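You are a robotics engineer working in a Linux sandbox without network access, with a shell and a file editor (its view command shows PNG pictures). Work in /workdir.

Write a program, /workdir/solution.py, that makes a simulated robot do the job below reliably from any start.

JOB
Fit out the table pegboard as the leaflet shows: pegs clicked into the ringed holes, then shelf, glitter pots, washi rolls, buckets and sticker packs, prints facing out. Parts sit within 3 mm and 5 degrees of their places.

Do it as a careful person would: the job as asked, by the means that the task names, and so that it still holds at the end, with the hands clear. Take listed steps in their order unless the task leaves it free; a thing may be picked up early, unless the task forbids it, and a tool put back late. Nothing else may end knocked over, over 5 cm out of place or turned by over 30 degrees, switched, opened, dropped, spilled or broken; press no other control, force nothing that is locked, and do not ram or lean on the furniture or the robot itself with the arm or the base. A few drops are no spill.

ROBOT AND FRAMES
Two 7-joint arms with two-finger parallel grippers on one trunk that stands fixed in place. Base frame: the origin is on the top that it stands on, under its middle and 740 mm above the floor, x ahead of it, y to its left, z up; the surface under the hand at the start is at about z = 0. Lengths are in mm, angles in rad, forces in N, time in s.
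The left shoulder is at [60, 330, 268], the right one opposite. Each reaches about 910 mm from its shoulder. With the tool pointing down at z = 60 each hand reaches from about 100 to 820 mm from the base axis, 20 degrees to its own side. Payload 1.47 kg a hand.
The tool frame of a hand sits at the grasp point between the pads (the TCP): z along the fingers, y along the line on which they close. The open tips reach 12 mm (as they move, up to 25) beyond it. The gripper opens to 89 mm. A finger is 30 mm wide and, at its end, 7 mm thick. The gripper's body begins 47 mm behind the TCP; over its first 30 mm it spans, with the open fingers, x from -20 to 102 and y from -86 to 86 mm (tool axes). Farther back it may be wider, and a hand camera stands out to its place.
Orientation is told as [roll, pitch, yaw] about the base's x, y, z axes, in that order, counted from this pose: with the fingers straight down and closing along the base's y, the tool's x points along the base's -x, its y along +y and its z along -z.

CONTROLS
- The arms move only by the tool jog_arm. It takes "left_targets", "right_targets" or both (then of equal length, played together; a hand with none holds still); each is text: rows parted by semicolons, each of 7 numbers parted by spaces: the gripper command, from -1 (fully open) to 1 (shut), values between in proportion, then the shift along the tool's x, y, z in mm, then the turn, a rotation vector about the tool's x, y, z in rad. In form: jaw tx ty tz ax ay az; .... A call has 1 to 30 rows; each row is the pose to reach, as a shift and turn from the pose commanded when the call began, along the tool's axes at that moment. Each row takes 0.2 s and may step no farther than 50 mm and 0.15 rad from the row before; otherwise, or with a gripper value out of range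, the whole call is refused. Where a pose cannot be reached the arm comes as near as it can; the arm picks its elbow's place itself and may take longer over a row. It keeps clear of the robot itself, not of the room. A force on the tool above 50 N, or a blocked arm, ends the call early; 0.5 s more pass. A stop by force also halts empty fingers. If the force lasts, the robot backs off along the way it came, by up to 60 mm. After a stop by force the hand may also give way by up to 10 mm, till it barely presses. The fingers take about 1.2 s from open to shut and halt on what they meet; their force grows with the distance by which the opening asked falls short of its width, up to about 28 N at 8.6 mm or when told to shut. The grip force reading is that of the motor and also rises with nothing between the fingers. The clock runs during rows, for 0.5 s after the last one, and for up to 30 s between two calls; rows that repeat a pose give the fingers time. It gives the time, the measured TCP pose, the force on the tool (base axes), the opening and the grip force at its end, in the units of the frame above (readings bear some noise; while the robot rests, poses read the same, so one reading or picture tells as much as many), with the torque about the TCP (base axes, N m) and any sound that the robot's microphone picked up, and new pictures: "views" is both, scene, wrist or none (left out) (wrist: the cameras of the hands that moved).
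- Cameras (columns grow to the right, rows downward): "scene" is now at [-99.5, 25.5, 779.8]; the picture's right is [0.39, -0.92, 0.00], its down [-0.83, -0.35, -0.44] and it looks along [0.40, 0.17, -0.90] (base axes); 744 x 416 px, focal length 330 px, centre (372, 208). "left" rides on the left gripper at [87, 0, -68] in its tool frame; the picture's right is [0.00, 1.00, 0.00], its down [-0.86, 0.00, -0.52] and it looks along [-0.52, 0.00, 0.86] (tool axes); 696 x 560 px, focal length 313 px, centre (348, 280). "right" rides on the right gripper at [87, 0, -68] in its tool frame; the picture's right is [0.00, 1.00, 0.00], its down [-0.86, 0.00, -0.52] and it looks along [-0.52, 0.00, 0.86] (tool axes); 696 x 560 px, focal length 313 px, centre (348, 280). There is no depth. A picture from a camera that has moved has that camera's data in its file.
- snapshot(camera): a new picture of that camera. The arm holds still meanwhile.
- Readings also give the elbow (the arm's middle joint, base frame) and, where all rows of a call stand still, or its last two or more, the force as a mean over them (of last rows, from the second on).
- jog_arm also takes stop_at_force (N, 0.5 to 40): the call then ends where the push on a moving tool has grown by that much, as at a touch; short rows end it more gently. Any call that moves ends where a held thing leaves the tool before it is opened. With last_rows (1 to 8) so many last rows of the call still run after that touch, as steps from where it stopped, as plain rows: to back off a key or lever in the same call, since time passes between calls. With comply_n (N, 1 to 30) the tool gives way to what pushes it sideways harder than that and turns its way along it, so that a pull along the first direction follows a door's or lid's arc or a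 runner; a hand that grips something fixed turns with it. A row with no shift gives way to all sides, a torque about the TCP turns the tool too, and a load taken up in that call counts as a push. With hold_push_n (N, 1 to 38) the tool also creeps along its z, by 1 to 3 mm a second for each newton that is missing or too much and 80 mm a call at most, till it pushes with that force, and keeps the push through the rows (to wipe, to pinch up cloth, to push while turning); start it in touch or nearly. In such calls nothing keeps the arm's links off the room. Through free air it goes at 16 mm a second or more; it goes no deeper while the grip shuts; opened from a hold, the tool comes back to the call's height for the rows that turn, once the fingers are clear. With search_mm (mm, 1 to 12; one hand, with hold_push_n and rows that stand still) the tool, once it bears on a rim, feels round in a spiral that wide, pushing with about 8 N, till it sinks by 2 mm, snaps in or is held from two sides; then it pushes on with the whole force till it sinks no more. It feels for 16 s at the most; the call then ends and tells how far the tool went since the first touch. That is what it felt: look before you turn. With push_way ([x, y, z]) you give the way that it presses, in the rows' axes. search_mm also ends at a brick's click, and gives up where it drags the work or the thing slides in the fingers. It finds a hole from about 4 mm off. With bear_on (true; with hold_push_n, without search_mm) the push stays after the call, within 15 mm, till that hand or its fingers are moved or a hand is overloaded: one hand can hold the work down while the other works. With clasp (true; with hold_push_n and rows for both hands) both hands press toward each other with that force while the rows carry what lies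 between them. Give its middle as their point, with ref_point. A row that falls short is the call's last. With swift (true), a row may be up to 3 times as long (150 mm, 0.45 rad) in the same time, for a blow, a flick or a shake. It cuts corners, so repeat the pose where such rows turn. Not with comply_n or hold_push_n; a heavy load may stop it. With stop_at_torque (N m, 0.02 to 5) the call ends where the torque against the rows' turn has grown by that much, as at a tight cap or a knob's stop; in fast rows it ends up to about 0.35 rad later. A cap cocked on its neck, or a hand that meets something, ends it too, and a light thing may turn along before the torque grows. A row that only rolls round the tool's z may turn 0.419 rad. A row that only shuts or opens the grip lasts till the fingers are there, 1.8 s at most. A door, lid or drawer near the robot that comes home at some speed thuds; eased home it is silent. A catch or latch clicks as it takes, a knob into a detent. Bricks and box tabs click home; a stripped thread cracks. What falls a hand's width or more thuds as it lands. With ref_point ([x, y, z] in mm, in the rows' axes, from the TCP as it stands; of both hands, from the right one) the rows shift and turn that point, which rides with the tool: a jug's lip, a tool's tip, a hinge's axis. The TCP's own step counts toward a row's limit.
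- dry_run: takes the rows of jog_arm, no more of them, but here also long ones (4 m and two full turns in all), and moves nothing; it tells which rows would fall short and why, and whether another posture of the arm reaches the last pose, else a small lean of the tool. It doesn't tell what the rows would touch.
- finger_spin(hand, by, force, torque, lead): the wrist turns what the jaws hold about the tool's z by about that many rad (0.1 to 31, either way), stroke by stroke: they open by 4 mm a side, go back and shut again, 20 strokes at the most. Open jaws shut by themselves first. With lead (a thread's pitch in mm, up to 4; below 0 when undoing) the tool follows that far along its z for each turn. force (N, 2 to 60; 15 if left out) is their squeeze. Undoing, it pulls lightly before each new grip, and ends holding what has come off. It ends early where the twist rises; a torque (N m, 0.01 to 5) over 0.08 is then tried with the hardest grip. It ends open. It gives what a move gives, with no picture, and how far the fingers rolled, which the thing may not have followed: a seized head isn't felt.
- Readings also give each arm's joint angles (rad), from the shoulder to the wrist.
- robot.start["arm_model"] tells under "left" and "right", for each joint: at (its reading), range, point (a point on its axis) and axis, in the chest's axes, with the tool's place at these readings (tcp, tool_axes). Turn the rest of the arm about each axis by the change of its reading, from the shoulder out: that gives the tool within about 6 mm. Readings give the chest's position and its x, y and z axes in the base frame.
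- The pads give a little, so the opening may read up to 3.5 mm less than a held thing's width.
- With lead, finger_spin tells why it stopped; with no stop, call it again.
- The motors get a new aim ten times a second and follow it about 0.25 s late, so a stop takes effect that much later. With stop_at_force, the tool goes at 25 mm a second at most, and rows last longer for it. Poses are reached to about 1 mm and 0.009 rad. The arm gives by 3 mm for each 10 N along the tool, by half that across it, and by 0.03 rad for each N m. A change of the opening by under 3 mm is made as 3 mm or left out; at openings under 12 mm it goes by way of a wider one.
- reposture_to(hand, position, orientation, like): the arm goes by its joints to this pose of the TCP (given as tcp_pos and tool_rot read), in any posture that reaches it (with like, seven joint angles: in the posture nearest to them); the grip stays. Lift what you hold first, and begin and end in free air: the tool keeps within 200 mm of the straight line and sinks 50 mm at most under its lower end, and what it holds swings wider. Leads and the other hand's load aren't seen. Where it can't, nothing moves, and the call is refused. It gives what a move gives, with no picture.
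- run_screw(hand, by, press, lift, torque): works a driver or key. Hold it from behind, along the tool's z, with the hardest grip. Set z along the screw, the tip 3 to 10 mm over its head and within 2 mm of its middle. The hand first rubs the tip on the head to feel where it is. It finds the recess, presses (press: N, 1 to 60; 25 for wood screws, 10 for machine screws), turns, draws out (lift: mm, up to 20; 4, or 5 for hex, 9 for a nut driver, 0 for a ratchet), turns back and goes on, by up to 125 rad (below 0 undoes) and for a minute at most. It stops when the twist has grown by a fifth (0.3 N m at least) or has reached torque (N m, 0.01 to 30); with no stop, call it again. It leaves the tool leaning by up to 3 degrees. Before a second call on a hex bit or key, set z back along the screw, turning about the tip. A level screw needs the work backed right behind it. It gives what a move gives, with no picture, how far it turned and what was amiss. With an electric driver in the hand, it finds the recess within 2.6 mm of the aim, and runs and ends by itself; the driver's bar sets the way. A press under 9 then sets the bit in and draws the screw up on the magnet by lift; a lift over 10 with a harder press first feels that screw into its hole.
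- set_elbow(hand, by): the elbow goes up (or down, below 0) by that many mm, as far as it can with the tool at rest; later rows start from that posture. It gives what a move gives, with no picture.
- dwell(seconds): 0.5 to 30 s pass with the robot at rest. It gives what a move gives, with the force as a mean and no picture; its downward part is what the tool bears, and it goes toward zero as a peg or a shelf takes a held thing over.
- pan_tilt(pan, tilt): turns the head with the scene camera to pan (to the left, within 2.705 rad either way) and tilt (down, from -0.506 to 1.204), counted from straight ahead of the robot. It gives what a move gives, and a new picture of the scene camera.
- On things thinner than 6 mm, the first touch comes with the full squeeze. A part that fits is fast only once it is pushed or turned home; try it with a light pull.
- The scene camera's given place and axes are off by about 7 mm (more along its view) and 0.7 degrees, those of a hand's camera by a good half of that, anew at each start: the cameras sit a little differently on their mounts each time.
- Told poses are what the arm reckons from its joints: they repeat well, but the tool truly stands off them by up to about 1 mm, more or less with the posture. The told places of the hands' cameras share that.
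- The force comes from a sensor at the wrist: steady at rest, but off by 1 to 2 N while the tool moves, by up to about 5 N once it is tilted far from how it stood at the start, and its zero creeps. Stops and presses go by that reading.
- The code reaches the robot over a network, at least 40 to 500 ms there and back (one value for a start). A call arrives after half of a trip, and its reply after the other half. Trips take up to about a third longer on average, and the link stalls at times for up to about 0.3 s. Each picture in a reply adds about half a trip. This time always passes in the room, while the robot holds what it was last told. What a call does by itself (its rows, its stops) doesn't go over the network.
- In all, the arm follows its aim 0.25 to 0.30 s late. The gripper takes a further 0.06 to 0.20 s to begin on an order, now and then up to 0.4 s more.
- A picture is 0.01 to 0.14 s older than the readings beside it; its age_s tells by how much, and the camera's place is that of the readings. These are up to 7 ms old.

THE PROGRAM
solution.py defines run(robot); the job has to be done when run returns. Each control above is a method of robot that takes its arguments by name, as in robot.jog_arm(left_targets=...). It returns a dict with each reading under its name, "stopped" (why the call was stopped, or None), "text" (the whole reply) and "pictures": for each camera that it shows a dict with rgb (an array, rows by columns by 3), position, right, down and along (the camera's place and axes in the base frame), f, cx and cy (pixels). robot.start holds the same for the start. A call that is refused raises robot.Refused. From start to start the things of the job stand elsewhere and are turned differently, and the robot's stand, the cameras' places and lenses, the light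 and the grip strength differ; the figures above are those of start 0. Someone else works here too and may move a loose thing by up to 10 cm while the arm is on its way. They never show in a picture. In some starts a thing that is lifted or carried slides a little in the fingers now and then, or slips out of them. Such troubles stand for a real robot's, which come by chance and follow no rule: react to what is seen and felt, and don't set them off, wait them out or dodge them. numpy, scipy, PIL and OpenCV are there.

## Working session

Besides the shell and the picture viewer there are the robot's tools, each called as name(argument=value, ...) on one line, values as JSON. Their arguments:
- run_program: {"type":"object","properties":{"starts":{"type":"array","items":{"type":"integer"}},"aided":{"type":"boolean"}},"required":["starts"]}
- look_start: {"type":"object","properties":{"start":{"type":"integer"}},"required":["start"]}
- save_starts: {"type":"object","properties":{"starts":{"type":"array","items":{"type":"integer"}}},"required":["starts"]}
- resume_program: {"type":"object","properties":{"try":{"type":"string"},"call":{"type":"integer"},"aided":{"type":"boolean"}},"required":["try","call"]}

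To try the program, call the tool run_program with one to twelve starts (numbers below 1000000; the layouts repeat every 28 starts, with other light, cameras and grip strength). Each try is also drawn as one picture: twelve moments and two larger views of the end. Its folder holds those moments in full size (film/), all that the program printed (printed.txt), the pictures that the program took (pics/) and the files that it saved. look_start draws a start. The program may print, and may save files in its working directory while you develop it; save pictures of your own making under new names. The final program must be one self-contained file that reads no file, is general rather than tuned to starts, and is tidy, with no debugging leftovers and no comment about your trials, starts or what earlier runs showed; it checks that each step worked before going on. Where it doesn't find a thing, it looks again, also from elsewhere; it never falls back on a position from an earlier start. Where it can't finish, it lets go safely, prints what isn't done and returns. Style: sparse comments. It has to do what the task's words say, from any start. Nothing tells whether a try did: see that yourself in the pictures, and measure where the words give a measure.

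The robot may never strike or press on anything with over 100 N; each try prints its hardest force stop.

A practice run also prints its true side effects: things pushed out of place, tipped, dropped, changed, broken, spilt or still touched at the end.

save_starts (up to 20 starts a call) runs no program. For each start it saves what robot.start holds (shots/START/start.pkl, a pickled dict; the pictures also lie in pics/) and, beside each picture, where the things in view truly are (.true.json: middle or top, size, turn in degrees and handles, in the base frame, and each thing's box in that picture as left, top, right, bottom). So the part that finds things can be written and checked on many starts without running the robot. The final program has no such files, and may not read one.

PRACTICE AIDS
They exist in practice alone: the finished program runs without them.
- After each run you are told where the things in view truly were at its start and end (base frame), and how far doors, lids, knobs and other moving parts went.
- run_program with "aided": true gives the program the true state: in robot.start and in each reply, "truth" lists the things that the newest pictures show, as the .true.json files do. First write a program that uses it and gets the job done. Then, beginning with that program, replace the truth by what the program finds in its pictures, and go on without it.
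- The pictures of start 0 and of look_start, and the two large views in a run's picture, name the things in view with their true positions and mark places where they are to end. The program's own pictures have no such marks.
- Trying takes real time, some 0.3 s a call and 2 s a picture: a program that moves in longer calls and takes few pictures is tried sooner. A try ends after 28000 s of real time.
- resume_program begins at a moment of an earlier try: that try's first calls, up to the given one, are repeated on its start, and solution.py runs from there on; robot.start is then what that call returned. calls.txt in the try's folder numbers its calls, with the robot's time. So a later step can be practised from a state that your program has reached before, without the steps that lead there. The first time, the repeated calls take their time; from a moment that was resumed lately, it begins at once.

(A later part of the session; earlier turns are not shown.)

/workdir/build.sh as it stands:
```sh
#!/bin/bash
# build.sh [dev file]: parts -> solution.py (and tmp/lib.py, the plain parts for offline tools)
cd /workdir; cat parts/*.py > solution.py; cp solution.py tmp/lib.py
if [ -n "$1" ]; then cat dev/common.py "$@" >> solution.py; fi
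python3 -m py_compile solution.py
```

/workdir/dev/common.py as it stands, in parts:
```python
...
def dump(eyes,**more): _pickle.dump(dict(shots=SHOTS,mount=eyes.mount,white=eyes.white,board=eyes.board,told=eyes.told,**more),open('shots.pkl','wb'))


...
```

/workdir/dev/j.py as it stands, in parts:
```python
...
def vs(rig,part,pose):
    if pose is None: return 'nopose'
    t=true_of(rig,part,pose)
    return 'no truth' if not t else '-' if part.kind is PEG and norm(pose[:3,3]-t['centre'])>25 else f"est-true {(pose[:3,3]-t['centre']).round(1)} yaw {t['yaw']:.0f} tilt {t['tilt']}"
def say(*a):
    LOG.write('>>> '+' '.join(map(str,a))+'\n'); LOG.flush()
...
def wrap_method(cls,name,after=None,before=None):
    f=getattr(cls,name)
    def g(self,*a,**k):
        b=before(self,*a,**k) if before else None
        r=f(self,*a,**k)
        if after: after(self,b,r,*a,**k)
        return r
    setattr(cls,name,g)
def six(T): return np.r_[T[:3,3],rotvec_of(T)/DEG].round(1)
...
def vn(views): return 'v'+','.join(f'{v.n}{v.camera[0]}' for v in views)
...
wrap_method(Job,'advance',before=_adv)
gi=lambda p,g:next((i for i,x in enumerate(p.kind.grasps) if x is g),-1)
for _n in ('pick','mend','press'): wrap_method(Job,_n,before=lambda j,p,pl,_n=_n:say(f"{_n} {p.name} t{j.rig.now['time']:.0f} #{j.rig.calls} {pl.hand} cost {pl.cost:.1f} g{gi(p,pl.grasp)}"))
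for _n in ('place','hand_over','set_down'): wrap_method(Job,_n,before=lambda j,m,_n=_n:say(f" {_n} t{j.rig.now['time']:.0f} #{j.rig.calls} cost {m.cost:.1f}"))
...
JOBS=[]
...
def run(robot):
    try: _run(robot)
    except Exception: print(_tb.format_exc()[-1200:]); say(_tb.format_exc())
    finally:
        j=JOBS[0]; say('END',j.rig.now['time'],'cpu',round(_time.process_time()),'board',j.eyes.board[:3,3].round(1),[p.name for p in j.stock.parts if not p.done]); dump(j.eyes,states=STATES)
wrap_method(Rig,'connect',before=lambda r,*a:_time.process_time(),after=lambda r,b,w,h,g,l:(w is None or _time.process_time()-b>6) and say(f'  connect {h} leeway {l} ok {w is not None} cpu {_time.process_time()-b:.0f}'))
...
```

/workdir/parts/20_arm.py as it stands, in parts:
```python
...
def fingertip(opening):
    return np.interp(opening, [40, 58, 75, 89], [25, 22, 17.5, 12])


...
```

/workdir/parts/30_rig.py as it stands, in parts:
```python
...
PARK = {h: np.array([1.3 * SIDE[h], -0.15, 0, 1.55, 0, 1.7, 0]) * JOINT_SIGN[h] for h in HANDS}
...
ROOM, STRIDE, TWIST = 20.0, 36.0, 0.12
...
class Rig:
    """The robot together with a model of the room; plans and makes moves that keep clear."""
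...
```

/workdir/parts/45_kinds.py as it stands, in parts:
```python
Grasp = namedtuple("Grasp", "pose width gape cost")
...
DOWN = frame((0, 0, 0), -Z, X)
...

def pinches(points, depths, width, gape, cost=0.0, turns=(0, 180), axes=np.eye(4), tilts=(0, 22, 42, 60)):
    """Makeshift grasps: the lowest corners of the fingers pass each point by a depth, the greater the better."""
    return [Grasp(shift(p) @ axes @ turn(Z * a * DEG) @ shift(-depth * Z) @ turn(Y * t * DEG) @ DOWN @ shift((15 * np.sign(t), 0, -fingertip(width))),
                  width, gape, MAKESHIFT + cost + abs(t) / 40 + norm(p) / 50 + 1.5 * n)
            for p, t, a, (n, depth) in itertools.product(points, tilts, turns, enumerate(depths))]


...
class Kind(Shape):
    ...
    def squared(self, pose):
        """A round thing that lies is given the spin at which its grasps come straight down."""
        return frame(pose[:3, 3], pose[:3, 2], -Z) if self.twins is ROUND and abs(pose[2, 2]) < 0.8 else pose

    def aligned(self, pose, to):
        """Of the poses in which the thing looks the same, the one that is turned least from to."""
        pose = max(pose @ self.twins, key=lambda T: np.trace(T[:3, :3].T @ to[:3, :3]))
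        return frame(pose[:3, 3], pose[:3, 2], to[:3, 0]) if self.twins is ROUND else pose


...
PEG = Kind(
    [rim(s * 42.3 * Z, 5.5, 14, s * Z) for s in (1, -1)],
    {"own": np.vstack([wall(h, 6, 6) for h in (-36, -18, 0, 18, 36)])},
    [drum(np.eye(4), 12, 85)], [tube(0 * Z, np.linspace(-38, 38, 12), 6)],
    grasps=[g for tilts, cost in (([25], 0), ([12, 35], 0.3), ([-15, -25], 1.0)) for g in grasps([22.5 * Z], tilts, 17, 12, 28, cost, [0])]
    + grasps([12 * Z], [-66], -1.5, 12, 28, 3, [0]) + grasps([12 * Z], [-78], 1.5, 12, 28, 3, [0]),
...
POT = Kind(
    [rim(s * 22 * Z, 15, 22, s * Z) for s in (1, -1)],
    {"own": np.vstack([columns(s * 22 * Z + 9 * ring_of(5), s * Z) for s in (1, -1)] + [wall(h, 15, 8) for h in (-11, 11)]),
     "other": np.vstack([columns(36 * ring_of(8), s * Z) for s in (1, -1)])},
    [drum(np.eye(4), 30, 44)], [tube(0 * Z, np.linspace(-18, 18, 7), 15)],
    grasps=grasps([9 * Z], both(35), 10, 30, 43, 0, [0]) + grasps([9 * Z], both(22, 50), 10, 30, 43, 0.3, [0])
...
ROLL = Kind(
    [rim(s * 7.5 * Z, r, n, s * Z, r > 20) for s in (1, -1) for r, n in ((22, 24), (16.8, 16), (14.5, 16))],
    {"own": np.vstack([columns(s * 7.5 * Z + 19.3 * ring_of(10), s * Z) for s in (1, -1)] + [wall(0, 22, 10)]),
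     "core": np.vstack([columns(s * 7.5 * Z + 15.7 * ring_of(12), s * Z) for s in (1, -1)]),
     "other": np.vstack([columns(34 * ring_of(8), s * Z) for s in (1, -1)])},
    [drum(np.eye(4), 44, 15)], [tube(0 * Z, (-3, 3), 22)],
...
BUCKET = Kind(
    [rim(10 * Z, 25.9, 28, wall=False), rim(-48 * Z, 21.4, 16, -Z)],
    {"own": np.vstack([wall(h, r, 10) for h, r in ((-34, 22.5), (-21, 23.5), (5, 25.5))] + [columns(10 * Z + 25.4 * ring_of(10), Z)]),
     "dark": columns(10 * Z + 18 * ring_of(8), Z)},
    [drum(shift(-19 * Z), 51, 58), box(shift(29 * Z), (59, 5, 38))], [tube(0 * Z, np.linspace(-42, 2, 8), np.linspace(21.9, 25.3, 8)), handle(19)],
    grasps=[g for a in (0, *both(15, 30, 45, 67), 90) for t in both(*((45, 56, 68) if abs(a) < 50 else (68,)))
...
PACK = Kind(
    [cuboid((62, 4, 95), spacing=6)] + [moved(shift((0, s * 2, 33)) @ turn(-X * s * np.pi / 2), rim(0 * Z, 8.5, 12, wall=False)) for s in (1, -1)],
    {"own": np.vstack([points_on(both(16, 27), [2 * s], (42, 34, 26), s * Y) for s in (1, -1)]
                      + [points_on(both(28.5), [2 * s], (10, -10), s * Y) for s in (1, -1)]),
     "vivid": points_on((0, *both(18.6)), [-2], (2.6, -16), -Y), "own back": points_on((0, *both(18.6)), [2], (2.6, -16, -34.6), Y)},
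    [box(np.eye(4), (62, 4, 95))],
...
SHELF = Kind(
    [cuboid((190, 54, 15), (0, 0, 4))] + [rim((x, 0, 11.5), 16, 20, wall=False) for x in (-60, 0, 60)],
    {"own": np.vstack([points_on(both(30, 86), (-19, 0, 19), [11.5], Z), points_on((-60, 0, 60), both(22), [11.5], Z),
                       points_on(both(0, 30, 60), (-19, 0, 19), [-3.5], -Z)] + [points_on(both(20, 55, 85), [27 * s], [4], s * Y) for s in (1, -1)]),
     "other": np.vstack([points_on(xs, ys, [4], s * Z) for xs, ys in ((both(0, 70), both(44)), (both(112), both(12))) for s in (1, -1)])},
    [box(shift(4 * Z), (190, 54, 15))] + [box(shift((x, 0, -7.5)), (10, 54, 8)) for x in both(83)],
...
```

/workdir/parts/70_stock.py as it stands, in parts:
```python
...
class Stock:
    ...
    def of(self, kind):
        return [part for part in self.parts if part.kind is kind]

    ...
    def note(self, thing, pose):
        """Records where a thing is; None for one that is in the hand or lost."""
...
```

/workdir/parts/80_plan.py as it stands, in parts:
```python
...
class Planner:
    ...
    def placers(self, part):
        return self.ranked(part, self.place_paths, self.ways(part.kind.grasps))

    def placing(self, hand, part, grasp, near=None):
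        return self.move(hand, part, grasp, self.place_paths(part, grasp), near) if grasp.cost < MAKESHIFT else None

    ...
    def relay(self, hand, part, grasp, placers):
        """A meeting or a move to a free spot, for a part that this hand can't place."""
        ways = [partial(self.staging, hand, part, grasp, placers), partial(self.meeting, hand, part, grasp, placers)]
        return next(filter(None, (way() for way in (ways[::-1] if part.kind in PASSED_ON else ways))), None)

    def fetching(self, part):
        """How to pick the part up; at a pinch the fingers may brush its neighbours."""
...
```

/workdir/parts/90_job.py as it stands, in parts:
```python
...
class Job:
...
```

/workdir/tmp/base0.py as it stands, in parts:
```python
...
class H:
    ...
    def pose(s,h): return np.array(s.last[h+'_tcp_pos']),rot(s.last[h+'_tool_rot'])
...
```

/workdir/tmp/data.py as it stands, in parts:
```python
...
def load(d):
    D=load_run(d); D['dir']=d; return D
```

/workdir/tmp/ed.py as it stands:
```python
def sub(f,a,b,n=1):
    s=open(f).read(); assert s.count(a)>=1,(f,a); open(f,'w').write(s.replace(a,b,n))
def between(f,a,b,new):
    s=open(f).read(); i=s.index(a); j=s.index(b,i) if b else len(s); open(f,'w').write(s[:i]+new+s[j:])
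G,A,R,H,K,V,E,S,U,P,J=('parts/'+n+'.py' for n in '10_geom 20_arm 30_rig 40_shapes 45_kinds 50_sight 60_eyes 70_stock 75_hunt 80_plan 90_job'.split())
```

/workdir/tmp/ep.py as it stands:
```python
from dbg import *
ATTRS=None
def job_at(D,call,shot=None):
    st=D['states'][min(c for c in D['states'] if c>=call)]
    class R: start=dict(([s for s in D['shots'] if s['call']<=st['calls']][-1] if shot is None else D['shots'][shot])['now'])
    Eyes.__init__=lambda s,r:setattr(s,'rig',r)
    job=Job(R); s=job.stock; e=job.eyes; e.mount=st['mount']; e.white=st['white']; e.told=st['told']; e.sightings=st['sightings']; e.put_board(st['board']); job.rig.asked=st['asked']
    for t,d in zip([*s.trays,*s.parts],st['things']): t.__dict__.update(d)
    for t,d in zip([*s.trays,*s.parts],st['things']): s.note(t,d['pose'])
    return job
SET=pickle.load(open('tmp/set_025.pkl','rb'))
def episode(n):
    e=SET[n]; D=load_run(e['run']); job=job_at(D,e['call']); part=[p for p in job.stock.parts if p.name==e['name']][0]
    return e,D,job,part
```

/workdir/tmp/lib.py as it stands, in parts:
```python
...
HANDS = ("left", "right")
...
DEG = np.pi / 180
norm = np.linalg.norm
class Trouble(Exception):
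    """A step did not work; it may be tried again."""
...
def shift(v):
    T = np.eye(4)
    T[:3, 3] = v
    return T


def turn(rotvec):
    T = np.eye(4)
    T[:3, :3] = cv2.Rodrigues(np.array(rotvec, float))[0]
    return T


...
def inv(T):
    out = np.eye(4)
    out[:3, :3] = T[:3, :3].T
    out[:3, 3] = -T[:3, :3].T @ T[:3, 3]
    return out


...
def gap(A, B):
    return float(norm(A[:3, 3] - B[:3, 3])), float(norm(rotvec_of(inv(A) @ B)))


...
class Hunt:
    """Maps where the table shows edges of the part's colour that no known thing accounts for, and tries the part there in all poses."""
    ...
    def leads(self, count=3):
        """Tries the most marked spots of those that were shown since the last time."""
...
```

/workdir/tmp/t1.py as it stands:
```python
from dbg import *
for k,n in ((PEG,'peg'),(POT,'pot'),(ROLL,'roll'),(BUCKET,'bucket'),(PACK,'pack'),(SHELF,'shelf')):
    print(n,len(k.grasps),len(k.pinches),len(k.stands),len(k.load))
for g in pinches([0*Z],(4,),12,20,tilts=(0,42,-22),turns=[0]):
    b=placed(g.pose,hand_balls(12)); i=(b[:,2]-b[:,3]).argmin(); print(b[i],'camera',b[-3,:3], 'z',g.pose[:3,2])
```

```bash
cd /workdir && cat tmp/dbg.py tmp/sv.py tmp/sur.py tmp/lg.sh tmp/pics.py tmp/crops.py tmp/mkset.py; ls runs; df -h /workdir | tail -1; free -m
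```

```text
import os,sys,json,pickle,time; sys.path.insert(0,'.'); sys.path.insert(0,'tmp')
from lib import *
from PIL import Image
np.set_printoptions(suppress=True,precision=2,linewidth=170)
def body_of(now):
    class R: start=now
    r=Rig(R); return np.vstack([r.body(h) for h in HANDS])
def draw(view,items,mask=True,sc=1):
    im=cv2.resize(view.rgb.copy(),None,fx=sc,fy=sc,interpolation=cv2.INTER_CUBIC)
    if mask:
        m=cv2.resize((view.body_depth<9000).astype(np.uint8),None,fx=CELL*sc,fy=CELL*sc,interpolation=cv2.INTER_NEAREST)
        cv2.drawContours(im,cv2.findContours(m,cv2.RETR_LIST,cv2.CHAIN_APPROX_NONE)[0],-1,(0,160,255),1)
    for shape,T,*c in items:
        _,_,uv,n,seen=(v[0] for v in view.trace(shape,(inv(view.pose)@T)[None]))
        for p in uv[seen]: cv2.circle(im,tuple(((p*sc-.5)*16).astype(int).tolist()),14,c[0] if c else (255,0,255),-1,cv2.LINE_AA,4)
    return im
def sheet(ims,cols,out='tmp/m0.png',sc=1):
    h=max(i.shape[0] for i in ims);w=max(i.shape[1] for i in ims);M=np.zeros((h*-(-len(ims)//cols),w*cols,3),np.uint8)
    for k,i in enumerate(ims): M[h*(k//cols):h*(k//cols)+i.shape[0],w*(k%cols):w*(k%cols)+i.shape[1]]=i
    Image.fromarray(cv2.resize(M,None,fx=sc,fy=sc,interpolation=cv2.INTER_AREA)).save(out)
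def load_run(d):
    D=pickle.load(open(d+'/shots.pkl','rb'))
    import glob; fs=sorted(glob.glob(d+'/pics/*.png'),key=lambda f:int(os.path.basename(f).split('_')[0]))[2:]
    def view(i):
        s=D['shots'][i];T=s['told']
        p=dict(position=T[:3,3],along=T[:3,2],right=T[:3,0],f=s['f'],cx=s['centre'][0],cy=s['centre'][1],rgb=cv2.imdecode(s['jpg'],1) if 'jpg' in s else np.array(Image.open(fs[i]).convert('RGB')))
        return View(p,s['camera'],D['mount'][s['camera']],D['white'][s['camera']],body_of(s['now']))
    D['view']=view;return D
def kind_of(t):
    n=t['name']
    k=PEG if 'peg' in n else POT if 'glitter' in n else ROLL if 'roll' in n else BUCKET if 'bucket' in n else PACK if 'pack' in n else SHELF
    c={'beech':'wood','pot':'wood','star':'black','dot':'white'}.get(n.split()[0],n.split()[0])
    T=shift(np.array(t['centre'],float)-(0,0,.5 if k in(PEG,ROLL) else 0))@turn(Z*t['yaw']*DEG)
    if k is PACK: T=T@turn(-X*t['tilt']*DEG)
    return k,c,T
from dbg import *
from lay import layout
def mk(D):
    class R: start=dict(D['shots'][-1]['now'])
    rig=Rig(R); eyes=Eyes.__new__(Eyes); eyes.rig=rig; eyes.mount=D['mount']; eyes.white=D['white']; eyes.told=D['told']; eyes.put_board(D['board']); return rig,eyes
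def world(n):
    st=pickle.load(open(f'shots/{n}/start.pkl','rb'))
    class R: start=st
    rig=Rig(R); eyes=Eyes(rig); B=pickle.load(open('tmp/boards.pkl','rb'))[n]
    eyes.put_board(shift((576 if B[0,3]>551 else 526,B[1,3],100))); S=Stock(rig,eyes); L=layout(n)
    for h in HANDS: rig.now={**rig.now,h+'_joint angles':list(PARK[h])}
    pegs=[t for t in L if 'peg' in t['name']]; B=shift((*pegs[4]['centre'][:2],6))@turn(Z*(pegs[4]['yaw']-90)*DEG)
    pk=[t for t in L if 'pack' in t['name']]; c=np.mean([t['centre'] for t in pk],0); K=shift((c[0],c[1],6))@turn(Z*(pk[0]['yaw']+90)*DEG)
    S.note(S.peg_tray,B@shift((-60,-45,-6))); S.note(S.rack_tray,K@shift((-100,0,-6)))
    for t in L:
        k,c,T=kind_of(t)
        if k is not PEG: S.note([p for p in S.of(k) if p.colour==c][0],T)
    return rig,eyes,S
from data import *
def world(D,i):
    class R: start=dict(D['shots'][i]['now'])
    rig=Rig(R); eyes=Eyes.__new__(Eyes); eyes.rig=rig; eyes.mount=D['mount']; eyes.white=D['white']; eyes.told=D['told']; eyes.sightings=[]; eyes.put_board(D['board']); return rig,eyes,Stock(rig,eyes)
def survey_views(D):
    idx=[i for i,s in enumerate(D['shots'][:20]) if s['camera']!='scene' and not s.get('marks') and s['told'][2,2]<-0.8 and abs(s['told'][2,3]-350)<14][:4]
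    return idx
if __name__=='__main__':
  for d in [r for r in RUNS if len(sys.argv)<2 or any(r.endswith('t'+a) for a in sys.argv[1:])]:
    D=load(d); idx=survey_views(D); rig,eyes,S=world(D,idx[-1]); t0=time.time()
    miss=S.take_stock([D['view'](i) for i in idx]); tr=things_at(D,idx[-1]); o=f'{d[5:]} {len(idx)} {time.time()-t0:.0f}s'
    for t,T in zip(S.trays,true_trays(D)): o+=f' T{getattr(t,"likely",0):.2f}'+('!' if t.pose is None else f'/{gap(t.pose,T)[0]:.0f}')
    for t in tr.values():
        k,c,T=kind_of(t); p=[p for p in S.of(k) if p.colour==c][0]; e=None if p.pose is None else norm(p.pose[:3,3]-T[:3,3])
        if e is None or e>2.6 or p.likely<k.sure+.07: o+=f' | {p.name} {getattr(p,"likely",0):.2f} '+('MISS' if e is None else f'{(p.pose[:3,3]-T[:3,3]).round()}')
    print(o,flush=True)
#!/bin/bash
# lg.sh run start 'from-regex' lines
grep '>>>' runs/$1_start$2/log.txt | cut -c5- | sed -n "/$3/,\$p" | head -${4:-20} | sed -E 's/\[ +/[/g; s/ +/ /g; s/\. /  /g; s/ +/ /g; s/ \]/]/g' | cut -c1-${5:-170}
# pics.py cols scale start:view ... (raw pictures by snapshot index; env RUN)
import sys,os,glob; sys.path.insert(0,'tmp')
from dbg import *
R=os.environ.get('RUN','025'); ims=[]
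for a in sys.argv[3:]:
    s,v=a.split(':'); fs=sorted(glob.glob(f'runs/{R}_start{s}/pics/*.png'),key=lambda f:int(os.path.basename(f).split('_')[0]))[2:]
    im=np.array(Image.open(fs[int(v)]).convert('RGB')); cv2.putText(im,a,(5,20),0,.7,(255,0,255),2); ims.append(im)
sheet(ims,int(sys.argv[1]),sc=float(sys.argv[2]))
# crops.py half scale episode... : the two nearest views of each fallen thing
from dbg import *
S=pickle.load(open('tmp/set_025.pkl','rb')); half=int(sys.argv[1]); ims=[]
for n in map(int,sys.argv[3:]):
    e=S[n]; D=load_run(e['run']); c=np.array(e['truth'][0]['centre'])
    cand=range(e['views'][0],min(e['views'][-1]+4,len(D['shots'])))
    vs=[(i,D['view'](i)) for i in sorted(cand,key=lambda i:norm(D['shots'][i]['told'][:3,3]-c))[:5]]
    for i,v in [x for x in vs if x[1].sees(c[None])[0]][:2]:
        p=apply(inv(v.pose),c); uv=v.pixels(p); r=half*v.f/p[2]; s=int(sys.argv[2])
        g=np.stack(np.meshgrid(*[np.linspace(-r,r,s)]*2),-1)+uv
        im=np.clip(sample(v.rgb,g)*1.5,0,255).astype(np.uint8); cv2.putText(im,f'{n}:{i}',(3,14),0,.5,(255,0,255),1); ims.append(im)
sheet(ims,6)
# collects seek episodes from a run -> tmp/set_RUN.pkl (no pictures)
from dbg import *
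import glob,re
R=sys.argv[1]; out=[]
KEY={'peg':'beech peg','pot':'%s glitter','roll':'%s dotted','bucket':'%s mini','pack':'%s sticker','shelf':'shelf'}
for d in sorted(glob.glob(f'runs/{R}_start*')):
    if not os.path.exists(d+'/shots.pkl'): continue
    D=pickle.load(open(d+'/shots.pkl','rb')); L=[l for l in open(d+'/log.txt') if l.startswith('>>>')]
    for s in D['shots']: s.pop('jpg',None)
    pickle.dump(D,open(d+'/shots.pkl','wb'))
    for i,l in enumerate(L):
        m=re.search(r'DROP (.*) #(\d+) at \[(.*)\]',l)
        if not m: continue
        name,call=m[1],int(m[2]); vs=[]
        for k in L[i+1:]:
            f=re.search(f'find {name} v(\\S+)',k)
            if f: vs=[int(x[:-1]) for x in f[1].split(',')]
            if vs and ('SEEK' in k or 'pick' in k): break
        if not vs: continue
        w=name.split(); key=KEY['peg' if w[0]=='peg' else w[-1]].replace('%s',w[0])
        ts=[t for j in vs for t in D['shots'][j]['truth'] if key in t['name'] and (w[0]!='peg' or t['centre'][2]<45 and t['tilt']>8)]
        ts=list({tuple(np.round(np.array(t['centre'])/6)):t for t in ts}.values())
        out.append(dict(run=d,name=name,call=call,views=vs,at=np.array(m[3].split(),float),truth=ts))
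        print(len(out)-1,d[-3:],name,vs[0],len(vs),m[3],[(t['centre'],t['yaw'],t['tilt']) for t in ts])
pickle.dump(out,open(f'tmp/set_{R}.pkl','wb'))
002_start1
004_start0
005_start0
006_start0
007_start0
008_start0
009_start0
010_start0
011_start0
012_start19
012_start2
013_start0
013_start17
013_start19
013_start21
013_start24
013_start4
014_start19
015_start19
016_start0
017_start0
018_start0
019_start0
020_start0
021_start0
022_start0
022_start2
022_start8
023_start30
023_start33
023_start37
023_start38
023_start39
023_start43
023_start44
023_start46
024_start56
024_start60
024_start63
024_start68
024_start69
024_start75
025_start100
025_start85
025_start86
025_start87
025_start89
025_start90
025_start92
025_start93
025_start94
025_start95
025_start98
025_start99
/dev/vda        252G  4.6G   77G   6% /
               total        used        free      shared  buff/cache   available
Mem:            3984         320        3563          13         327        3664
Swap:              0           0           0
```

```bash
cd /workdir && export OMP_NUM_THREADS=1 && python3 - <<'E'
import sys; sys.path.insert(0,'tmp')
from ed import *
sub(K,"tilts=(0, 22, 42, 60)):","tilts=(0, 22, 42, 60)):")
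sub(K,'''    """Makeshift grasps: the lowest corners of the fingers pass each point by a depth, the greater the better."""
    return [Grasp(shift(p) @ axes @ turn(Z * a * DEG) @ shift(-depth * Z) @ turn(Y * t * DEG) @ DOWN @ shift((15 * np.sign(t), 0, -fingertip(width))),''',
'''    """Makeshift grasps, tilted with the camera up: the lowest corners of the fingers pass each point by a depth, the greater the better."""
    return [Grasp(shift(p) @ axes @ turn(Z * a * DEG) @ shift(-depth * Z) @ turn(-Y * t * DEG) @ DOWN @ shift((15 * np.sign(t), 0, -fingertip(width))),''')
E
./build.sh; python3 tmp/t1.py; cat tmp/hunt.py tmp/loc.py tmp/pl.py | head -120
```

```text
peg 7 57 4 8
pot 8 32 5 2
roll 8 14 1 9
bucket 48 112 12 32
pack 20 178 8 70
shelf 74 84 14 64
[-12.   -9.5  -1.    3.5] camera [92.  0. 99.] z [ 0.  0. -1.]
[ 0.22 -9.5   0.24  3.5 ] camera [ 10.6    0.   144.14] z [ 0.67  0.   -0.74]
[-1.66 -9.5  -0.09  3.5 ] camera [109.98   0.    62.66] z [-0.37  0.   -0.93]
from ep import *
class Clues:
    def __init__(self, stock, colour):
        xs, ys = np.arange(-622, 160, 4), np.arange(-640, 556, 4)
        self.shape = len(xs), len(ys)
        self.points = apply(stock.eyes.board, np.array(list(itertools.product(xs, ys, [-LOWEST_ROW])), float))
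        self.points[:, 2] = stock.floor(self.points) + 8
        self.stock, self.colour = stock, colour
        self.sums = np.zeros((len(self.points), 2))
    def add(self, view):
        eye = view.pose[:3, 3]
        distance = norm(self.points - eye, axis=1)
        seen = np.flatnonzero(view.sees(self.points) & (distance < 620))
        seen = seen[cast(eye, unit(self.points[seen] - eye), self.stock.rig.room(["floors"]) + TRUNK + list(COLUMN.values()), 4) > distance[seen] + 12]
        energy = sum((slope ** 2).sum(2) for slope in view.slopes) / view.level ** 2
        edges = (energy / (energy + TH ** 2)) ** 2 * cv2.erode(cv2.dilate(view.tint(self.colour), np.ones((7, 7))), np.ones((3, 3)))
        marks = sample(cv2.GaussianBlur(edges.astype(np.float32), (0, 0), 1.6), view.pixels(apply(inv(view.pose), self.points[seen])))
        self.sums[seen] += columns(marks[:, None], 1) * ((300 / distance[seen]) ** 2)[:, None]
    def peaks(self, count, size):
        marks, weight = self.sums.T
        strength = cv2.GaussianBlur((marks / (weight + 0.25)).reshape(self.shape), (0, 0), size / 4).ravel()
        for _ in range(count):
            n=strength.argmax(); yield strength[n], self.points[n]
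            strength[norm(self.points - self.points[n], axis=1) < 55] = 0
TH=float(os.environ.get('TH',.06))
if __name__=='__main__':
  for n in map(int,sys.argv[1:]) if sys.argv[1:] else range(len(SET)):
    e,D,job,part=episode(n); t=time.time(); C=Clues(job.stock,part.colour)
    for i in e['views'][:3]: C.add(D['view'](i))
    ps=list(C.peaks(6,14)); tr=[np.array(t['centre']) for t in e['truth']]
    print(n,e['name'],len(e['views']),' '.join(f"{s:.2f}"+(lambda d:f'*{d:.0f}' if d<70 else '')(min([norm(p[:2]-c[:2]) for c in tr]+[999])) for s,p in ps))
from hunt import *
REACH=170
def settler(S,thing,spot):
    kind=thing.kind; ax=np.arange(-REACH,REACH+1,2.)
    origins=np.stack([*np.meshgrid(spot[0]+ax,spot[1]+ax,indexing='ij'),np.full((len(ax),)*2,130.)],-1)
    sup=S.rig.room(['board','surroundings',thing.name]+[p.name for p in S.parts if p.hung])
    H=(130-cast(origins,-Z,[s for s in sup if norm(s[0][:2,3]-spot[:2])<REACH*1.5+norm(s[1][:2])])).astype(np.float32)
    balls=kind.load/(1,1,1,1.2); r=int(balls[:,3].min()*.7/2)
    H=cv2.dilate(H,cv2.getStructuringElement(cv2.MORPH_ELLIPSE,(2*r+1,)*2))
    balls=balls[::len(balls)//60+1]; rad=np.minimum(balls[:,3],min(h.min() for _,h,_ in kind.solids) if kind is PACK else 99)
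    def settle(poses):
        P=apply(poses,balls[:,:3]); ij=np.clip((P[...,:2]-spot[:2]+REACH+1)/2,0,len(ax)-1).astype(int)
        poses[:,2,3]+=(H[ij[...,0],ij[...,1]]+rad-P[...,2]).max(1); return poses
    return settle
def search(S,thing,views,spot,N=int(os.environ.get('N',16000))):
    kind=thing.kind; random=np.random.default_rng(0); settle=settler(S,thing,spot)
    alike=[s for t in (*S.trays,*S.parts) if t is not thing and (t.colour or 'wood')==thing.colour for s in S.rig.solids.get(t.name,[])]
    hiders=S.rig.room(('floors','surroundings',thing.name))
    views=sorted((v for v in views if v.sees(spot[None])[0]),key=lambda v:norm(v.pose[:3,3]-spot)+300*v.covered(spot,hiders))[:3]
    if not views: return []
    views=[v.apart_from(thing.colour,alike) for v in views]; soft=[v.softened() for v in views]
    size=norm(kind.load[:,:3],axis=1).max()
    poses=np.array(kind.falls)[random.integers(len(kind.falls),size=N)]
    tilt=random.normal(0,1,(N,3))*(1,1,0)*random.choice([0,0,.15,.4],(N,1))
    poses[:,:3,:3]=Rotation.from_rotvec(tilt).as_matrix()@about(2,random.uniform(0,2*np.pi,N))@poses[:,:3,:3]
    poses[:,:3,3]=spot+random.normal(0,10+size*.35,(N,3))*(1,1,0)
    poses=settle(poses)
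    poses=poses[np.argsort(-likeness(kind,thing.colour,poses,soft,False))[:N//4]]
    for keep,scale in ((250,1.6),(150,1.1),(100,.7)):
        poses=poses[np.argsort(-likeness(kind,thing.colour,poses,soft))[:keep]]
        poses=settle(jitter(poses,FALLEN*scale,7,random))
    out=[]
    for likely,pose in locate(kind,thing.colour,poses,views,FALLEN,hiders,2):
        if kind is BUCKET: likely,pose=relocate(kind,thing.colour,swivelled(kind,pose,views,hiders,90),views,FALLEN/2,solids=hiders,count=200)
        seen=sum(v.outline_match(kind,pose[None],hiders)[1,0] for v in views)
        out.append((likely,pose,seen,S.has_room(thing,pose)))
    return out
if __name__=='__main__':
  for n in map(int,sys.argv[1:]) if sys.argv[1:] else range(len(SET)):
    e,D,job,part=episode(n); t=time.time(); C=Clues(job.stock,part.colour); vs=[D['view'](i) for i in e['views'][:3]]
    for v in vs: C.add(v)
    tr=[np.array(t['centre']) for t in e['truth']]; res=[]
    for s,p in C.peaks(3,14):
        r=search(job.stock,part,vs,p)
        if r: res.append(max(r,key=lambda x:x[0]))
    res.sort(key=lambda x:-x[0])
    print(n,e['name'],f'{time.time()-t:.0f}s',' | '.join(f"{l:.2f} d{min([norm(T[:3,3]-c) for c in tr]+[999]):.0f} s{s:.1f}{'' if ok else ' X'}" for l,T,s,ok in res),'tilt',f"{np.degrees(np.arccos(res[0][1][2,2])):.0f}" if res else '',[t['tilt'] for t in e['truth']],flush=True)
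from sv import *
kinds=sys.argv[1].split(',')
for n in map(int,sys.argv[2:]):
    rig,eyes,S=world(n); P=Planner(rig,S); o=f'{n} x{eyes.board[0,3]:.0f} yc{eyes.board[1,3]:.0f}:'
    for p in S.parts:
        if p.pose is None: continue
        if kinds==['all'] or any(k in p.name for k in kinds):
            t0=time.time(); pl=P.fetching(p)
            how='-' if not pl else '' if P.placing(pl.hand,p,pl.grasp) else 'S' if pl.cost>10 and not P.onward(p,p.pose,P.placers(p)) else 'H'
            o+=f' {p.name.replace(" ","")[:7]} '+(f'{how}{pl.hand[0]}{pl.cost:.1f}g{[g is pl.grasp for g in p.kind.grasps].index(True)}' if pl else 'NONE')+f'({time.time()-t0:.0f}s)'
        p.socket=None; S.note(p,S.goal(p))
    print(o,flush=True)
```

```bash
cd /workdir && export OMP_NUM_THREADS=1 && cat > tmp/h2.py <<'E'
from ep import *
out={}
for n in map(int,sys.argv[2:]):
    e,D,job,part=episode(n); t=time.time(); part.fallen=True; job.stock.note(part,None); part.doubted=[]
    for p in (*job.stock.trays,*job.stock.parts): p.doubted=[]
    H=Hunt(job.stock,part,[D['view'](i) for i in e['views'][:3]]); leads=sorted(H.leads(),reverse=True,key=lambda l:l.merit)
    tr=[np.array(t['centre']) for t in e['truth']]
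    d=lambda l:min([norm(l.pose[:3,3]-c) for c in tr]+[999]) if l.merit else 999
    print(n,e['name'],f'{time.time()-t:.0f}s',' | '.join(f"{l.merit:.2f} d{d(l):.0f}" for l in leads),[(t['centre'],t['tilt']) for t in e['truth']],flush=True)
    good=[l for l in leads if d(l)<6]
    if good: out[n]=good[0].pose
pickle.dump(out,open(f'tmp/fallen_{sys.argv[1]}.pkl','wb'))
E
(timeout 550 python3 tmp/h2.py a $(seq 0 20) > tmp/o1.txt 2>&1 &) ; timeout 550 python3 tmp/h2.py b $(seq 21 40) > tmp/o2.txt 2>&1; sleep 5; cat tmp/o1.txt tmp/o2.txt | cut -c1-170
```

```text
0 peg 1 4s 0.75 d1 | 0.75 d1 | 0.52 d172 [([479.0, 154.0, 6.0], 90)]
1 peg 1 5s 0.77 d1 | 0.76 d1 | 0.76 d1 [([466.0, 214.0, 6.0], 90)]
2 shelf 9s 0.82 d1 | 0.82 d1 | 0.78 d7 [([372.0, 70.0, 12.0], 0)]
3 gold pot 1s 0.69 d4 [([307.0, 398.0, 21.0], 90)]
4 teal bucket 9s 0.75 d2 | 0.75 d2 | 0.75 d2 [([437.0, 106.0, 26.0], 84)]
5 peg 3 4s 0.44 d949 | 0.43 d977 | 0.40 d917 [([657.0, 703.0, -734.0], 90)]
6 gold pot 2s 0.83 d1 [([446.0, 112.0, 28.0], 0)]
7 black roll 7s 0.46 d376 | 0.45 d400 | 0.32 d495 [([639.0, -121.0, 22.0], 90)]
8 teal bucket 9s 0.70 d1 | 0.68 d4 | 0.68 d3 [([348.0, -511.0, 27.0], 97)]
9 dot pack 8s 0.89 d1 | 0.89 d1 | 0.62 d212 [([392.0, -181.0, 9.0], 96)]
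10 peg 1 7s 0.66 d1 | 0.52 d51 | 0.41 d433 [([359.0, 586.0, 12.0], 99)]
11 shelf 10s 0.85 d2 | 0.85 d2 | 0.85 d2 [([244.0, 508.0, 16.0], 1)]
12 gold pot 5s 0.67 d1 | 0.41 d132 | 0.39 d503 [([255.0, 467.0, 21.0], 90)]
13 teal bucket 9s 0.69 d2 | 0.69 d2 | 0.69 d2 [([281.0, -139.0, 54.0], 0)]
14 star pack 8s 0.74 d3 | 0.73 d2 | 0.72 d2 [([392.0, -110.0, 17.0], 79)]
15 peg 2 6s 0.79 d0 | 0.77 d1 | 0.38 d280 [([325.0, 560.0, 12.0], 90)]
16 peg 4 3s 0.67 d296 | 0.67 d296 | 0.58 d30 [([325.0, 560.0, 12.0], 90)]
17 shelf 9s 0.86 d1 | 0.86 d1 | 0.86 d1 [([335.0, 244.0, 15.0], 2)]
18 gold pot 4s 0.74 d3 | 0.74 d3 [([561.0, 613.0, 22.0], 180)]
19 red bucket 13s 0.56 d1 | 0.54 d5 | 0.53 d5 [([459.0, 169.0, 25.0], 85)]
20 dot pack 4s 0.87 d2 | 0.60 d268 | 0.54 d192 [([500.0, -18.0, 19.0], 96)]
21 peg 3 6s 0.80 d0 | 0.80 d0 | 0.54 d358 [([332.0, 557.0, 12.0], 90)]
22 peg 5 4s 0.72 d0 | 0.72 d1 | 0.67 d34 [([493.0, 309.0, 6.0], 90), ([332.0, 557.0, 12.0], 90)]
23 peg 5 5s 0.64 d36 | 0.43 d50 | 0.43 d148 [([599.0, 173.0, 6.0], 90), ([332.0, 557.0, 12.0], 90)]
24 shelf 9s 0.83 d1 | 0.82 d1 | 0.82 d1 [([250.0, -5.0, 16.0], 1)]
25 pink pot 1s 0.59 d17 [([151.0, 243.0, 15.0], 90)]
26 teal bucket 14s 0.72 d2 | 0.72 d1 | 0.69 d3 [([410.0, 71.0, 51.0], 55)]
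27 star pack 8s 0.58 d176 | 0.52 d29 | 0.46 d35 [([466.0, 14.0, 20.0], 106)]
28 peg 7 5s 0.76 d999 | 0.75 d999 | 0.52 d999 []
29 pink pot 1s 0.71 d1 [([384.0, 210.0, 15.0], 90)]
30 black roll 5s 0.92 d1 | 0.36 d358 | 0.35 d354 [([307.0, 136.0, 8.0], 180)]
31 red bucket 14s 0.75 d1 | 0.75 d1 | 0.75 d1 [([414.0, -11.0, 54.0], 45)]
32 star pack 6s 0.88 d1 | 0.88 d1 | 0.47 d153 [([429.0, 149.0, 2.0], 90)]
33 peg 3 4s 0.82 d2 | 0.65 d213 | 0.00 d999 [([490.0, 455.0, 6.0], 90)]
34 pink roll 2s 0.90 d2 [([431.0, 176.0, 8.0], 0)]
35 teal bucket 9s 0.78 d1 | 0.78 d1 | 0.78 d1 [([356.0, -220.0, 54.0], 0)]
36 dot pack 7s 0.89 d2 | 0.89 d2 | 0.89 d2 [([409.0, -41.0, 10.0], 97)]
37 peg 8 3s 0.71 d999 | 0.52 d999 | 0.51 d999 []
38 shelf 11s 0.80 d11 | 0.53 d29 | 0.40 d273 [([307.0, 3.0, 65.0], 34)]
39 black roll 5s 0.83 d2 | 0.37 d332 | 0.37 d288 [([239.0, 73.0, 17.0], 9)]
40 teal bucket 11s 0.73 d1 | 0.73 d2 | 0.73 d3 [([387.0, 200.0, 25.0], 85)]
```

```bash
cd /workdir && export OMP_NUM_THREADS=1 && cat > tmp/f2.py <<'E'
from ep import *
F={**pickle.load(open('tmp/fallen_a.pkl','rb')),**pickle.load(open('tmp/fallen_b.pkl','rb'))}
def gname(part,g):
    k=part.kind
    for nm,l in (('g',k.grasps),('p',k.pinches)):
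        for i,x in enumerate(l):
            if x is g: return f'{nm}{i}'
for n in map(int,sys.argv[1:]):
    if n not in F: continue
    e,D,job,part=episode(n); t=time.process_time(); part.fallen=True; part.socket=None
    for p in (*job.stock.trays,*job.stock.parts): p.doubted=[]
    for h in HANDS: job.rig.now={**job.rig.now,h+'_joint angles':list(PARK[h])}
    job.stock.note(part,part.kind.squared(F[n])); P=job.planner
    pl=P.fetching(part); t1=time.process_time()-t; how=''
    if pl:
        how='direct' if P.placing(pl.hand,part,pl.grasp) else type(r:=P.relay(pl.hand,part,pl.grasp,P.placers(part))).__name__
        if how=='Move': how+=str((r.path[1]@inv(pl.grasp.pose))[:3,2:].T.round(1).tolist())
    print(n,e['name'],F[n][:3,3].round(),e['truth'][0]['tilt'],f'{t1:.0f}s',pl and f'{pl.hand} {gname(part,pl.grasp)} {pl.cost:.1f} {how}',flush=True)
E
(timeout 550 python3 tmp/f2.py $(seq 0 20) > tmp/o1.txt 2>&1 &) ; timeout 550 python3 tmp/f2.py $(seq 21 40) > tmp/o2.txt 2>&1; sleep 5; cat tmp/o1.txt tmp/o2.txt | cut -c1-170
```

```text
0 peg 1 [479. 154.   5.] 90 2s left p24 7.5 Meeting
1 peg 1 [466. 214.   5.] 90 2s left p16 6.7 Meeting
2 shelf [372.  70.  11.] 0 1s left g1 1.7 Meeting
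3 gold pot [308. 396.  24.] 90 0s left g1 4.2 direct
4 teal bucket [438. 107.  25.] 84 1s right g45 3.5 Move[[0.0, 0.0, 1.0], [245.5, 90.5, 51.0]]
6 gold pot [447. 112.  28.] 0 0s left g3 4.0 direct
8 teal bucket [ 349. -512.   27.] 97 0s right g28 4.7 direct
9 dot pack [ 393. -181.    9.] 96 1s left p100 8.6 Meeting
10 peg 1 [359. 587.  13.] 99 0s left g6 4.4 direct
11 shelf [244. 510.  16.] 1 1s left g7 3.2 Meeting
12 gold pot [254. 468.  21.] 90 0s left g6 7.7 direct
13 teal bucket [ 280. -138.   55.] 0 0s right g9 4.3 direct
14 star pack [ 390. -108.   17.] 79 1s left p2 6.8 Meeting
21 peg 3 [332. 557.  12.] 90 0s left g5 12.2 direct
22 peg 5 [493. 309.   6.] 90 0s left g5 6.6 direct
24 shelf [249.  -4.  16.] 1 1s right g2 1.4 Meeting
26 teal bucket [409.  72.  52.] 55 1s right g5 2.4 Move[[-0.0, -0.0, 1.0], [154.6, 260.4, 51.0]]
29 pink pot [384. 210.  14.] 90 0s right g7 5.4 direct
30 black roll [308. 136.   7.] 180 0s left g3 4.7 direct
31 red bucket [414. -11.  55.] 45 0s left g2 3.5 direct
32 star pack [429. 149.   1.] 90 1s right p101 9.3 Meeting
33 peg 3 [488. 454.   6.] 90 0s left g5 4.8 direct
34 pink roll [430. 175.   7.] 0 1s left g3 3.7 direct
35 teal bucket [ 356. -219.   54.] 0 0s right g21 8.2 direct
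36 dot pack [409. -40.  12.] 97 1s left p116 7.9 Meeting
39 black roll [238.  72.  16.] 9 0s left g3 4.9 direct
40 teal bucket [386. 200.  24.] 85 0s right g21 3.7 direct
```

```bash
cd /workdir && cat tmp/o1.txt | tail -7 | cut -c1-170; ps aux | grep f2.py | head -3
```

```text
13 teal bucket [ 280. -138.   55.] 0 0s right g9 4.3 direct
14 star pack [ 390. -108.   17.] 79 1s left p2 6.8 Meeting
15 peg 2 [325. 560.  12.] 90 1s left p31 14.3 Meeting
17 shelf [335. 244.  14.] 2 1s left g18 1.4 Meeting
18 gold pot [562. 614.  20.] 180 0s left g3 2.7 direct
19 red bucket [460. 169.  24.] 85 1s left p37 6.7 Move[[-1.0, 0.0, 0.1], [305.4, 10.2, 32.7]]
20 dot pack [501. -17.  20.] 96 1s right p40 9.7 Meeting
agent     5513  0.0  0.0   4320  2700 ?        S    08:10   0:00 grep f2.py
```

```bash
cd /workdir && export OMP_NUM_THREADS=1 && python3 - <<'E'
import sys; sys.path.insert(0,'tmp')
from ed import *
D='dev/j.py'
sub(D,"gi=lambda p,g:next((i for i,x in enumerate(p.kind.grasps) if x is g),-1)","""gi=lambda p,g:next((f'{n}{i}' for n,l in (('g',p.kind.grasps),('p',p.kind.pinches)) for i,x in enumerate(l) if x is g),'?')
def hs(H,l): return f"{l.merit:.2f}"+(f" {l.pose[:3,3].round()} {vs(H.stock.rig,H.part,l.pose)}" if l.merit else '')
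wrap_method(Hunt,'search',after=lambda H,b,l,spot,v:say(f'   search {spot[:2].round()} {vn(v)}',hs(H,l)))
wrap_method(Hunt,'verify',after=lambda H,b,r,spot:say(f'   verify {r}',None if H.part.pose is None else six(H.part.pose)))
wrap_method(Hunt,'run',before=lambda H:(_time.process_time(),H.stock.rig.now['time']),after=lambda H,b,r:say(f"   hunt cpu {_time.process_time()-b[0]:.0f} t {H.stock.rig.now['time']-b[1]:.0f} found {H.part.pose is not None}"))
def _poses(s,*a): return {t.name:t.pose for t in (*s.trays,*s.parts) if t.socket is None}
def _rev(s,b,r,v,*a):
    for t in (*s.trays,*s.parts):
        p=b.get(t.name)
        if p is not None and t.pose is not None and gap(p,t.kind.aligned(t.pose,p) if t in s.parts else t.pose)[0]>3: say(f'  review {t.name} {vn(v)} moved',(t.pose-p)[:3,3].round(),vs(s.rig,t,t.pose))
wrap_method(Stock,'review',before=_poses,after=_rev)""")
sub(D,"cost {pl.cost:.1f} g{gi(p,pl.grasp)}","cost {pl.cost:.1f} {gi(p,pl.grasp)}")
open('dev/short.py','w').write('''
_R=[None]; DROPS={}; CHOSEN=[]
def _plan(j,b,r,robot):
    _R[0]=R=np.random.default_rng(int(abs(robot.start['pictures']['scene']['f']*1e4+robot.start['pictures']['scene']['position'][0]*1e3))%2**31)
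    pick=lambda l:l[R.integers(len(l))]
    parts=[pick(j.stock.of(k)) for k in (ROLL,BUCKET,PACK)]
    if R.random()<.5: parts+=[j.stock.shelf,pick(j.stock.of(POT))]
    pegs=[n for p in parts for n in p.needs if n.kind is PEG]
    CHOSEN.extend(parts+pegs)
    for p in parts+[pick(pegs),pick(pegs)]: DROPS[p.name]=int(R.integers(0,2)) if p.kind in (SHELF,PACK) else 0
    say('DROPS',DROPS)
wrap_method(Job,'__init__',after=_plan)
_work=Job.work_on
Job.work_on=lambda j,p:_work(j,p) if p in CHOSEN else None
_jog=Rig.jog
def _dropjog(self,hand,path=(),opening=None,step=25.0,rest=0,**o):
    j=JOBS[0]
    if j.hold and j.hold.hand==hand and j.hold.part.name in DROPS and step==STRIDE+5:
        DROPS.pop(j.hold.part.name); k=int(_R[0].random()*len(path))+1; asked=self.asked[hand]
        _jog(self,hand,path[:k],step=step); _jog(self,hand,opening=j.hold.grasp.gape+25,rest=5); _jog(self,hand,opening=asked,rest=5)
        raise Trouble('dev drop')
    return _jog(self,hand,path,opening,step,rest,**o)
Rig.jog=_dropjog
CAP=3300
''')
E
./build.sh dev/j.py && time timeout 500 python3 tmp/mock.py 3 'peg 1,shelf,gold,black,teal b,star' | tail; grep '>>>' tmp/mock/log.txt | cut -c1-150 | tail -60
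```

```text
Not done: pink pot (what it rests on is not in place).
Not done: blue pot (what it rests on is not in place).
Not done: pink roll (what it rests on is not in place).
Not done: teal roll (what it rests on is not in place).
Not done: red bucket (what it rests on is not in place).
Not done: dot pack (what it rests on is not in place).
>>>  place t203 #117 cost 2.0
>>>   measure v18l,19r L0.11 slide [ 0.  0. -0. -0.  0.  0.] arm [0. 0. 0.] w 18.000249999999998 no truth
>>>   peck 1 [ 0.  0. -4.] [0 0 0]
>>>   check gold pot v20l,21r False L0.11 done False off [0. 0. 0. 0. 0. 0.] no truth
>>> mend gold pot t244 #141 left cost 1.2 g1
>>>   check gold pot v22l,23r False L0.10 done False off [0. 0. 0. 0. 0. 0.] no truth
>>>   measure v24l,25r L0.11 slide [ 0.  0. -0. -0. -0.  0.] arm [0. 0. 0.] w 18.000249999999998 no truth
>>>   peck 1 [-0.  0. -4.] [0 0 0]
>>>   check gold pot v26l,27r False L0.10 done False off [0. 0. 0. 0. 0. 0.] no truth
>>> pick black roll t299 #176 left cost 7.9 g3
>>>   confirm v28l,29l False L0.14 moved [0. 0. 0.] no truth
>>>    search [  74. -102.] v28l,29l 0.46 [ 87. -97.  18.] no truth
>>>    search [ 166. -178.] v28l,29l 0.32 [ 172. -172.   15.] no truth
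>>>    search [  2. -58.] v28l,29l 0.45 [ -4. -28.  18.] no truth
>>>  place t337 #195 cost 5.0
>>>   measure v30l,31r L0.04 slide [ 0.  0. -0. -0.  0. -0.] arm [0. 0. 0.] w 31.999950000000002 no truth
>>>   check black roll v32l,33r False L0.14 done False off [0. 0. 0. 0. 0. 0.] no truth
>>> mend black roll t371 #216 right cost 2.8 g4
>>>   connect left leeway 1000 ok False cpu 5
>>>   !trouble no clear way for the arm route
>>>   check black roll v34r,35l False L0.19 done False off [0. 0. 0. 0. 0. 0.] no truth
>>>   measure v36r,37l L0.14 slide [ 0.  0. -0. -0. -0.  0.] arm [0. 0. 0.] w 31.999950000000002 no truth
>>>   check black roll v38r,39l False L0.18 done False off [0. 0. 0. 0. 0. 0.] no truth
>>> pick teal bucket t453 #253 right cost 2.7 g15
>>>   confirm v40r,41r False L0.11 moved [0. 0. 0.] no truth
>>>    search [ 438. -274.] v40r,41r 0.45 [ 518. -242.   32.] no truth
>>>    search [ 138. -202.] v40r,41r 0.39 [ 109. -166.   33.] no truth
>>>    search [ 338. -166.] v40r,41r 0.35 [ 379. -170.   59.] no truth
>>>    search [ 338. -278.] v40r,41r 0.36 [ 308. -241.   55.] no truth
>>>    search [ 190. -302.] v40r,41r 0.43 [ 192. -311.   34.] no truth
>>>    search [ 406. -182.] v40r,41r 0.50 [ 454. -169.   67.] no truth
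>>>  place t479 #268 cost 0.5
>>>   measure v42r,43l L0.08 slide [-0.  0.  0.  0.  0. -0.] arm [0. 0. 0.] w 37.50015 no truth
>>>   !trouble no place to look from look
>>>   check teal bucket v44r False L0.13 done False off [0. 0. 0. 0. 0. 0.] no truth
>>> mend teal bucket t500 #283 right cost 0.7 g15
>>>   !trouble no place to look from look
>>>   check teal bucket v45r False L0.12 done False off [0. 0. 0. 0. 0. 0.] no truth
>>>   measure v46r,47l L0.09 slide [-0.  0.  0. -0. -0. -0.] arm [0. 0. 0.] w 37.50015 no truth
>>>   !trouble no place to look from look
>>>   check teal bucket v48r False L0.13 done False off [0. 0. 0. 0. 0. 0.] no truth
>>> pick star pack t540 #310 left cost 2.3 g0
>>>   confirm v49l,50l False L0.06 moved [0. 0. 0.] no truth
>>>    search [ 426. -298.] v49l,50l 0.42 [ 483. -340.   42.] no truth
>>>    search [ 350. -294.] v49l,50l 0.48 [ 352. -302.   53.] no truth
>>>    search [518. -38.] v49l,50l 0.46 [505.  -0.  48.] no truth
>>>  place t566 #325 cost 1.6
>>>   measure v51l,52r L0.04 slide [ 0.  0. -0. -0. -0.  0.] arm [0. 0. 0.] w 0.0 no truth
>>>   check star pack v53l,54r False L0.15 done False off [0. 0. 0. 0. 0. 0.] no truth
>>> mend star pack t597 #343 left cost 1.3 g0
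>>>   check star pack v55l,56r False L0.14 done False off [0. 0. 0. 0. 0. 0.] no truth
>>>   measure v57l,58r L0.09 slide [ 0. -0. -0. -0. -0.  0.] arm [0. 0. 0.] w 0.0 no truth
>>>   check star pack v59l,60r False L0.15 done False off [0. 0. 0. 0. 0. 0.] no truth
>>> inspect t648 #377
>>>   check shelf v61l,62l False L0.16 done False off [-0.3  0.  -0.1  0.1 -0.  -0. ] no truth
>>>   check gold pot v61l,62l False L0.10 done False off [0. 0. 0. 0. 0. 0.] no truth
>>>   check black roll v61l,62l False L0.16 done False off [0. 0. 0. 0. 0. 0.] no truth
>>>   check teal bucket v63l,64l False L0.09 done False off [0. 0. 0. 0. 0. 0.] no truth
>>>   check star pack v63l,64l False L0.05 done False off [0. 0. 0. 0. 0. 0.] no truth
>>> END 705.5000000000008 cpu 89 board [576. 130. 100.] ['pink pot', 'blue pot', 'pink roll', 'teal roll', 'red bucket', 'dot pack']
real	1m29.033s
user	1m27.870s
sys	0m1.467s
```

```bash
cd /workdir && export OMP_NUM_THREADS=1 && cat >> tmp/h2.py <<'E'
import resource; print('rss',resource.getrusage(resource.RUSAGE_SELF).ru_maxrss//1024)
E
python3 tmp/h2.py c 2 4 | cut -c1-100; python3 tmp/h2.py c 0 | cut -c1-100; python3 -c "
import sys; sys.path.insert(0,'tmp'); import lib,resource; print(resource.getrusage(resource.RUSAGE_SELF).ru_maxrss//1024)"
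sed -i "s/'cpu',round(_time.process_time()),/'cpu',round(_time.process_time()),'rss',__import__('resource').getrusage(0).ru_maxrss\/\/1024,/" dev/j.py; ./build.sh dev/j.py dev/short.py
```

```text
2 shelf 10s 0.82 d1 | 0.82 d1 | 0.78 d7 [([372.0, 70.0, 12.0], 0)]
4 teal bucket 9s 0.75 d2 | 0.75 d2 | 0.75 d2 [([437.0, 106.0, 26.0], 84)]
rss 247
0 peg 1 4s 0.75 d1 | 0.75 d1 | 0.52 d172 [([479.0, 154.0, 6.0], 90)]
rss 196
92
```

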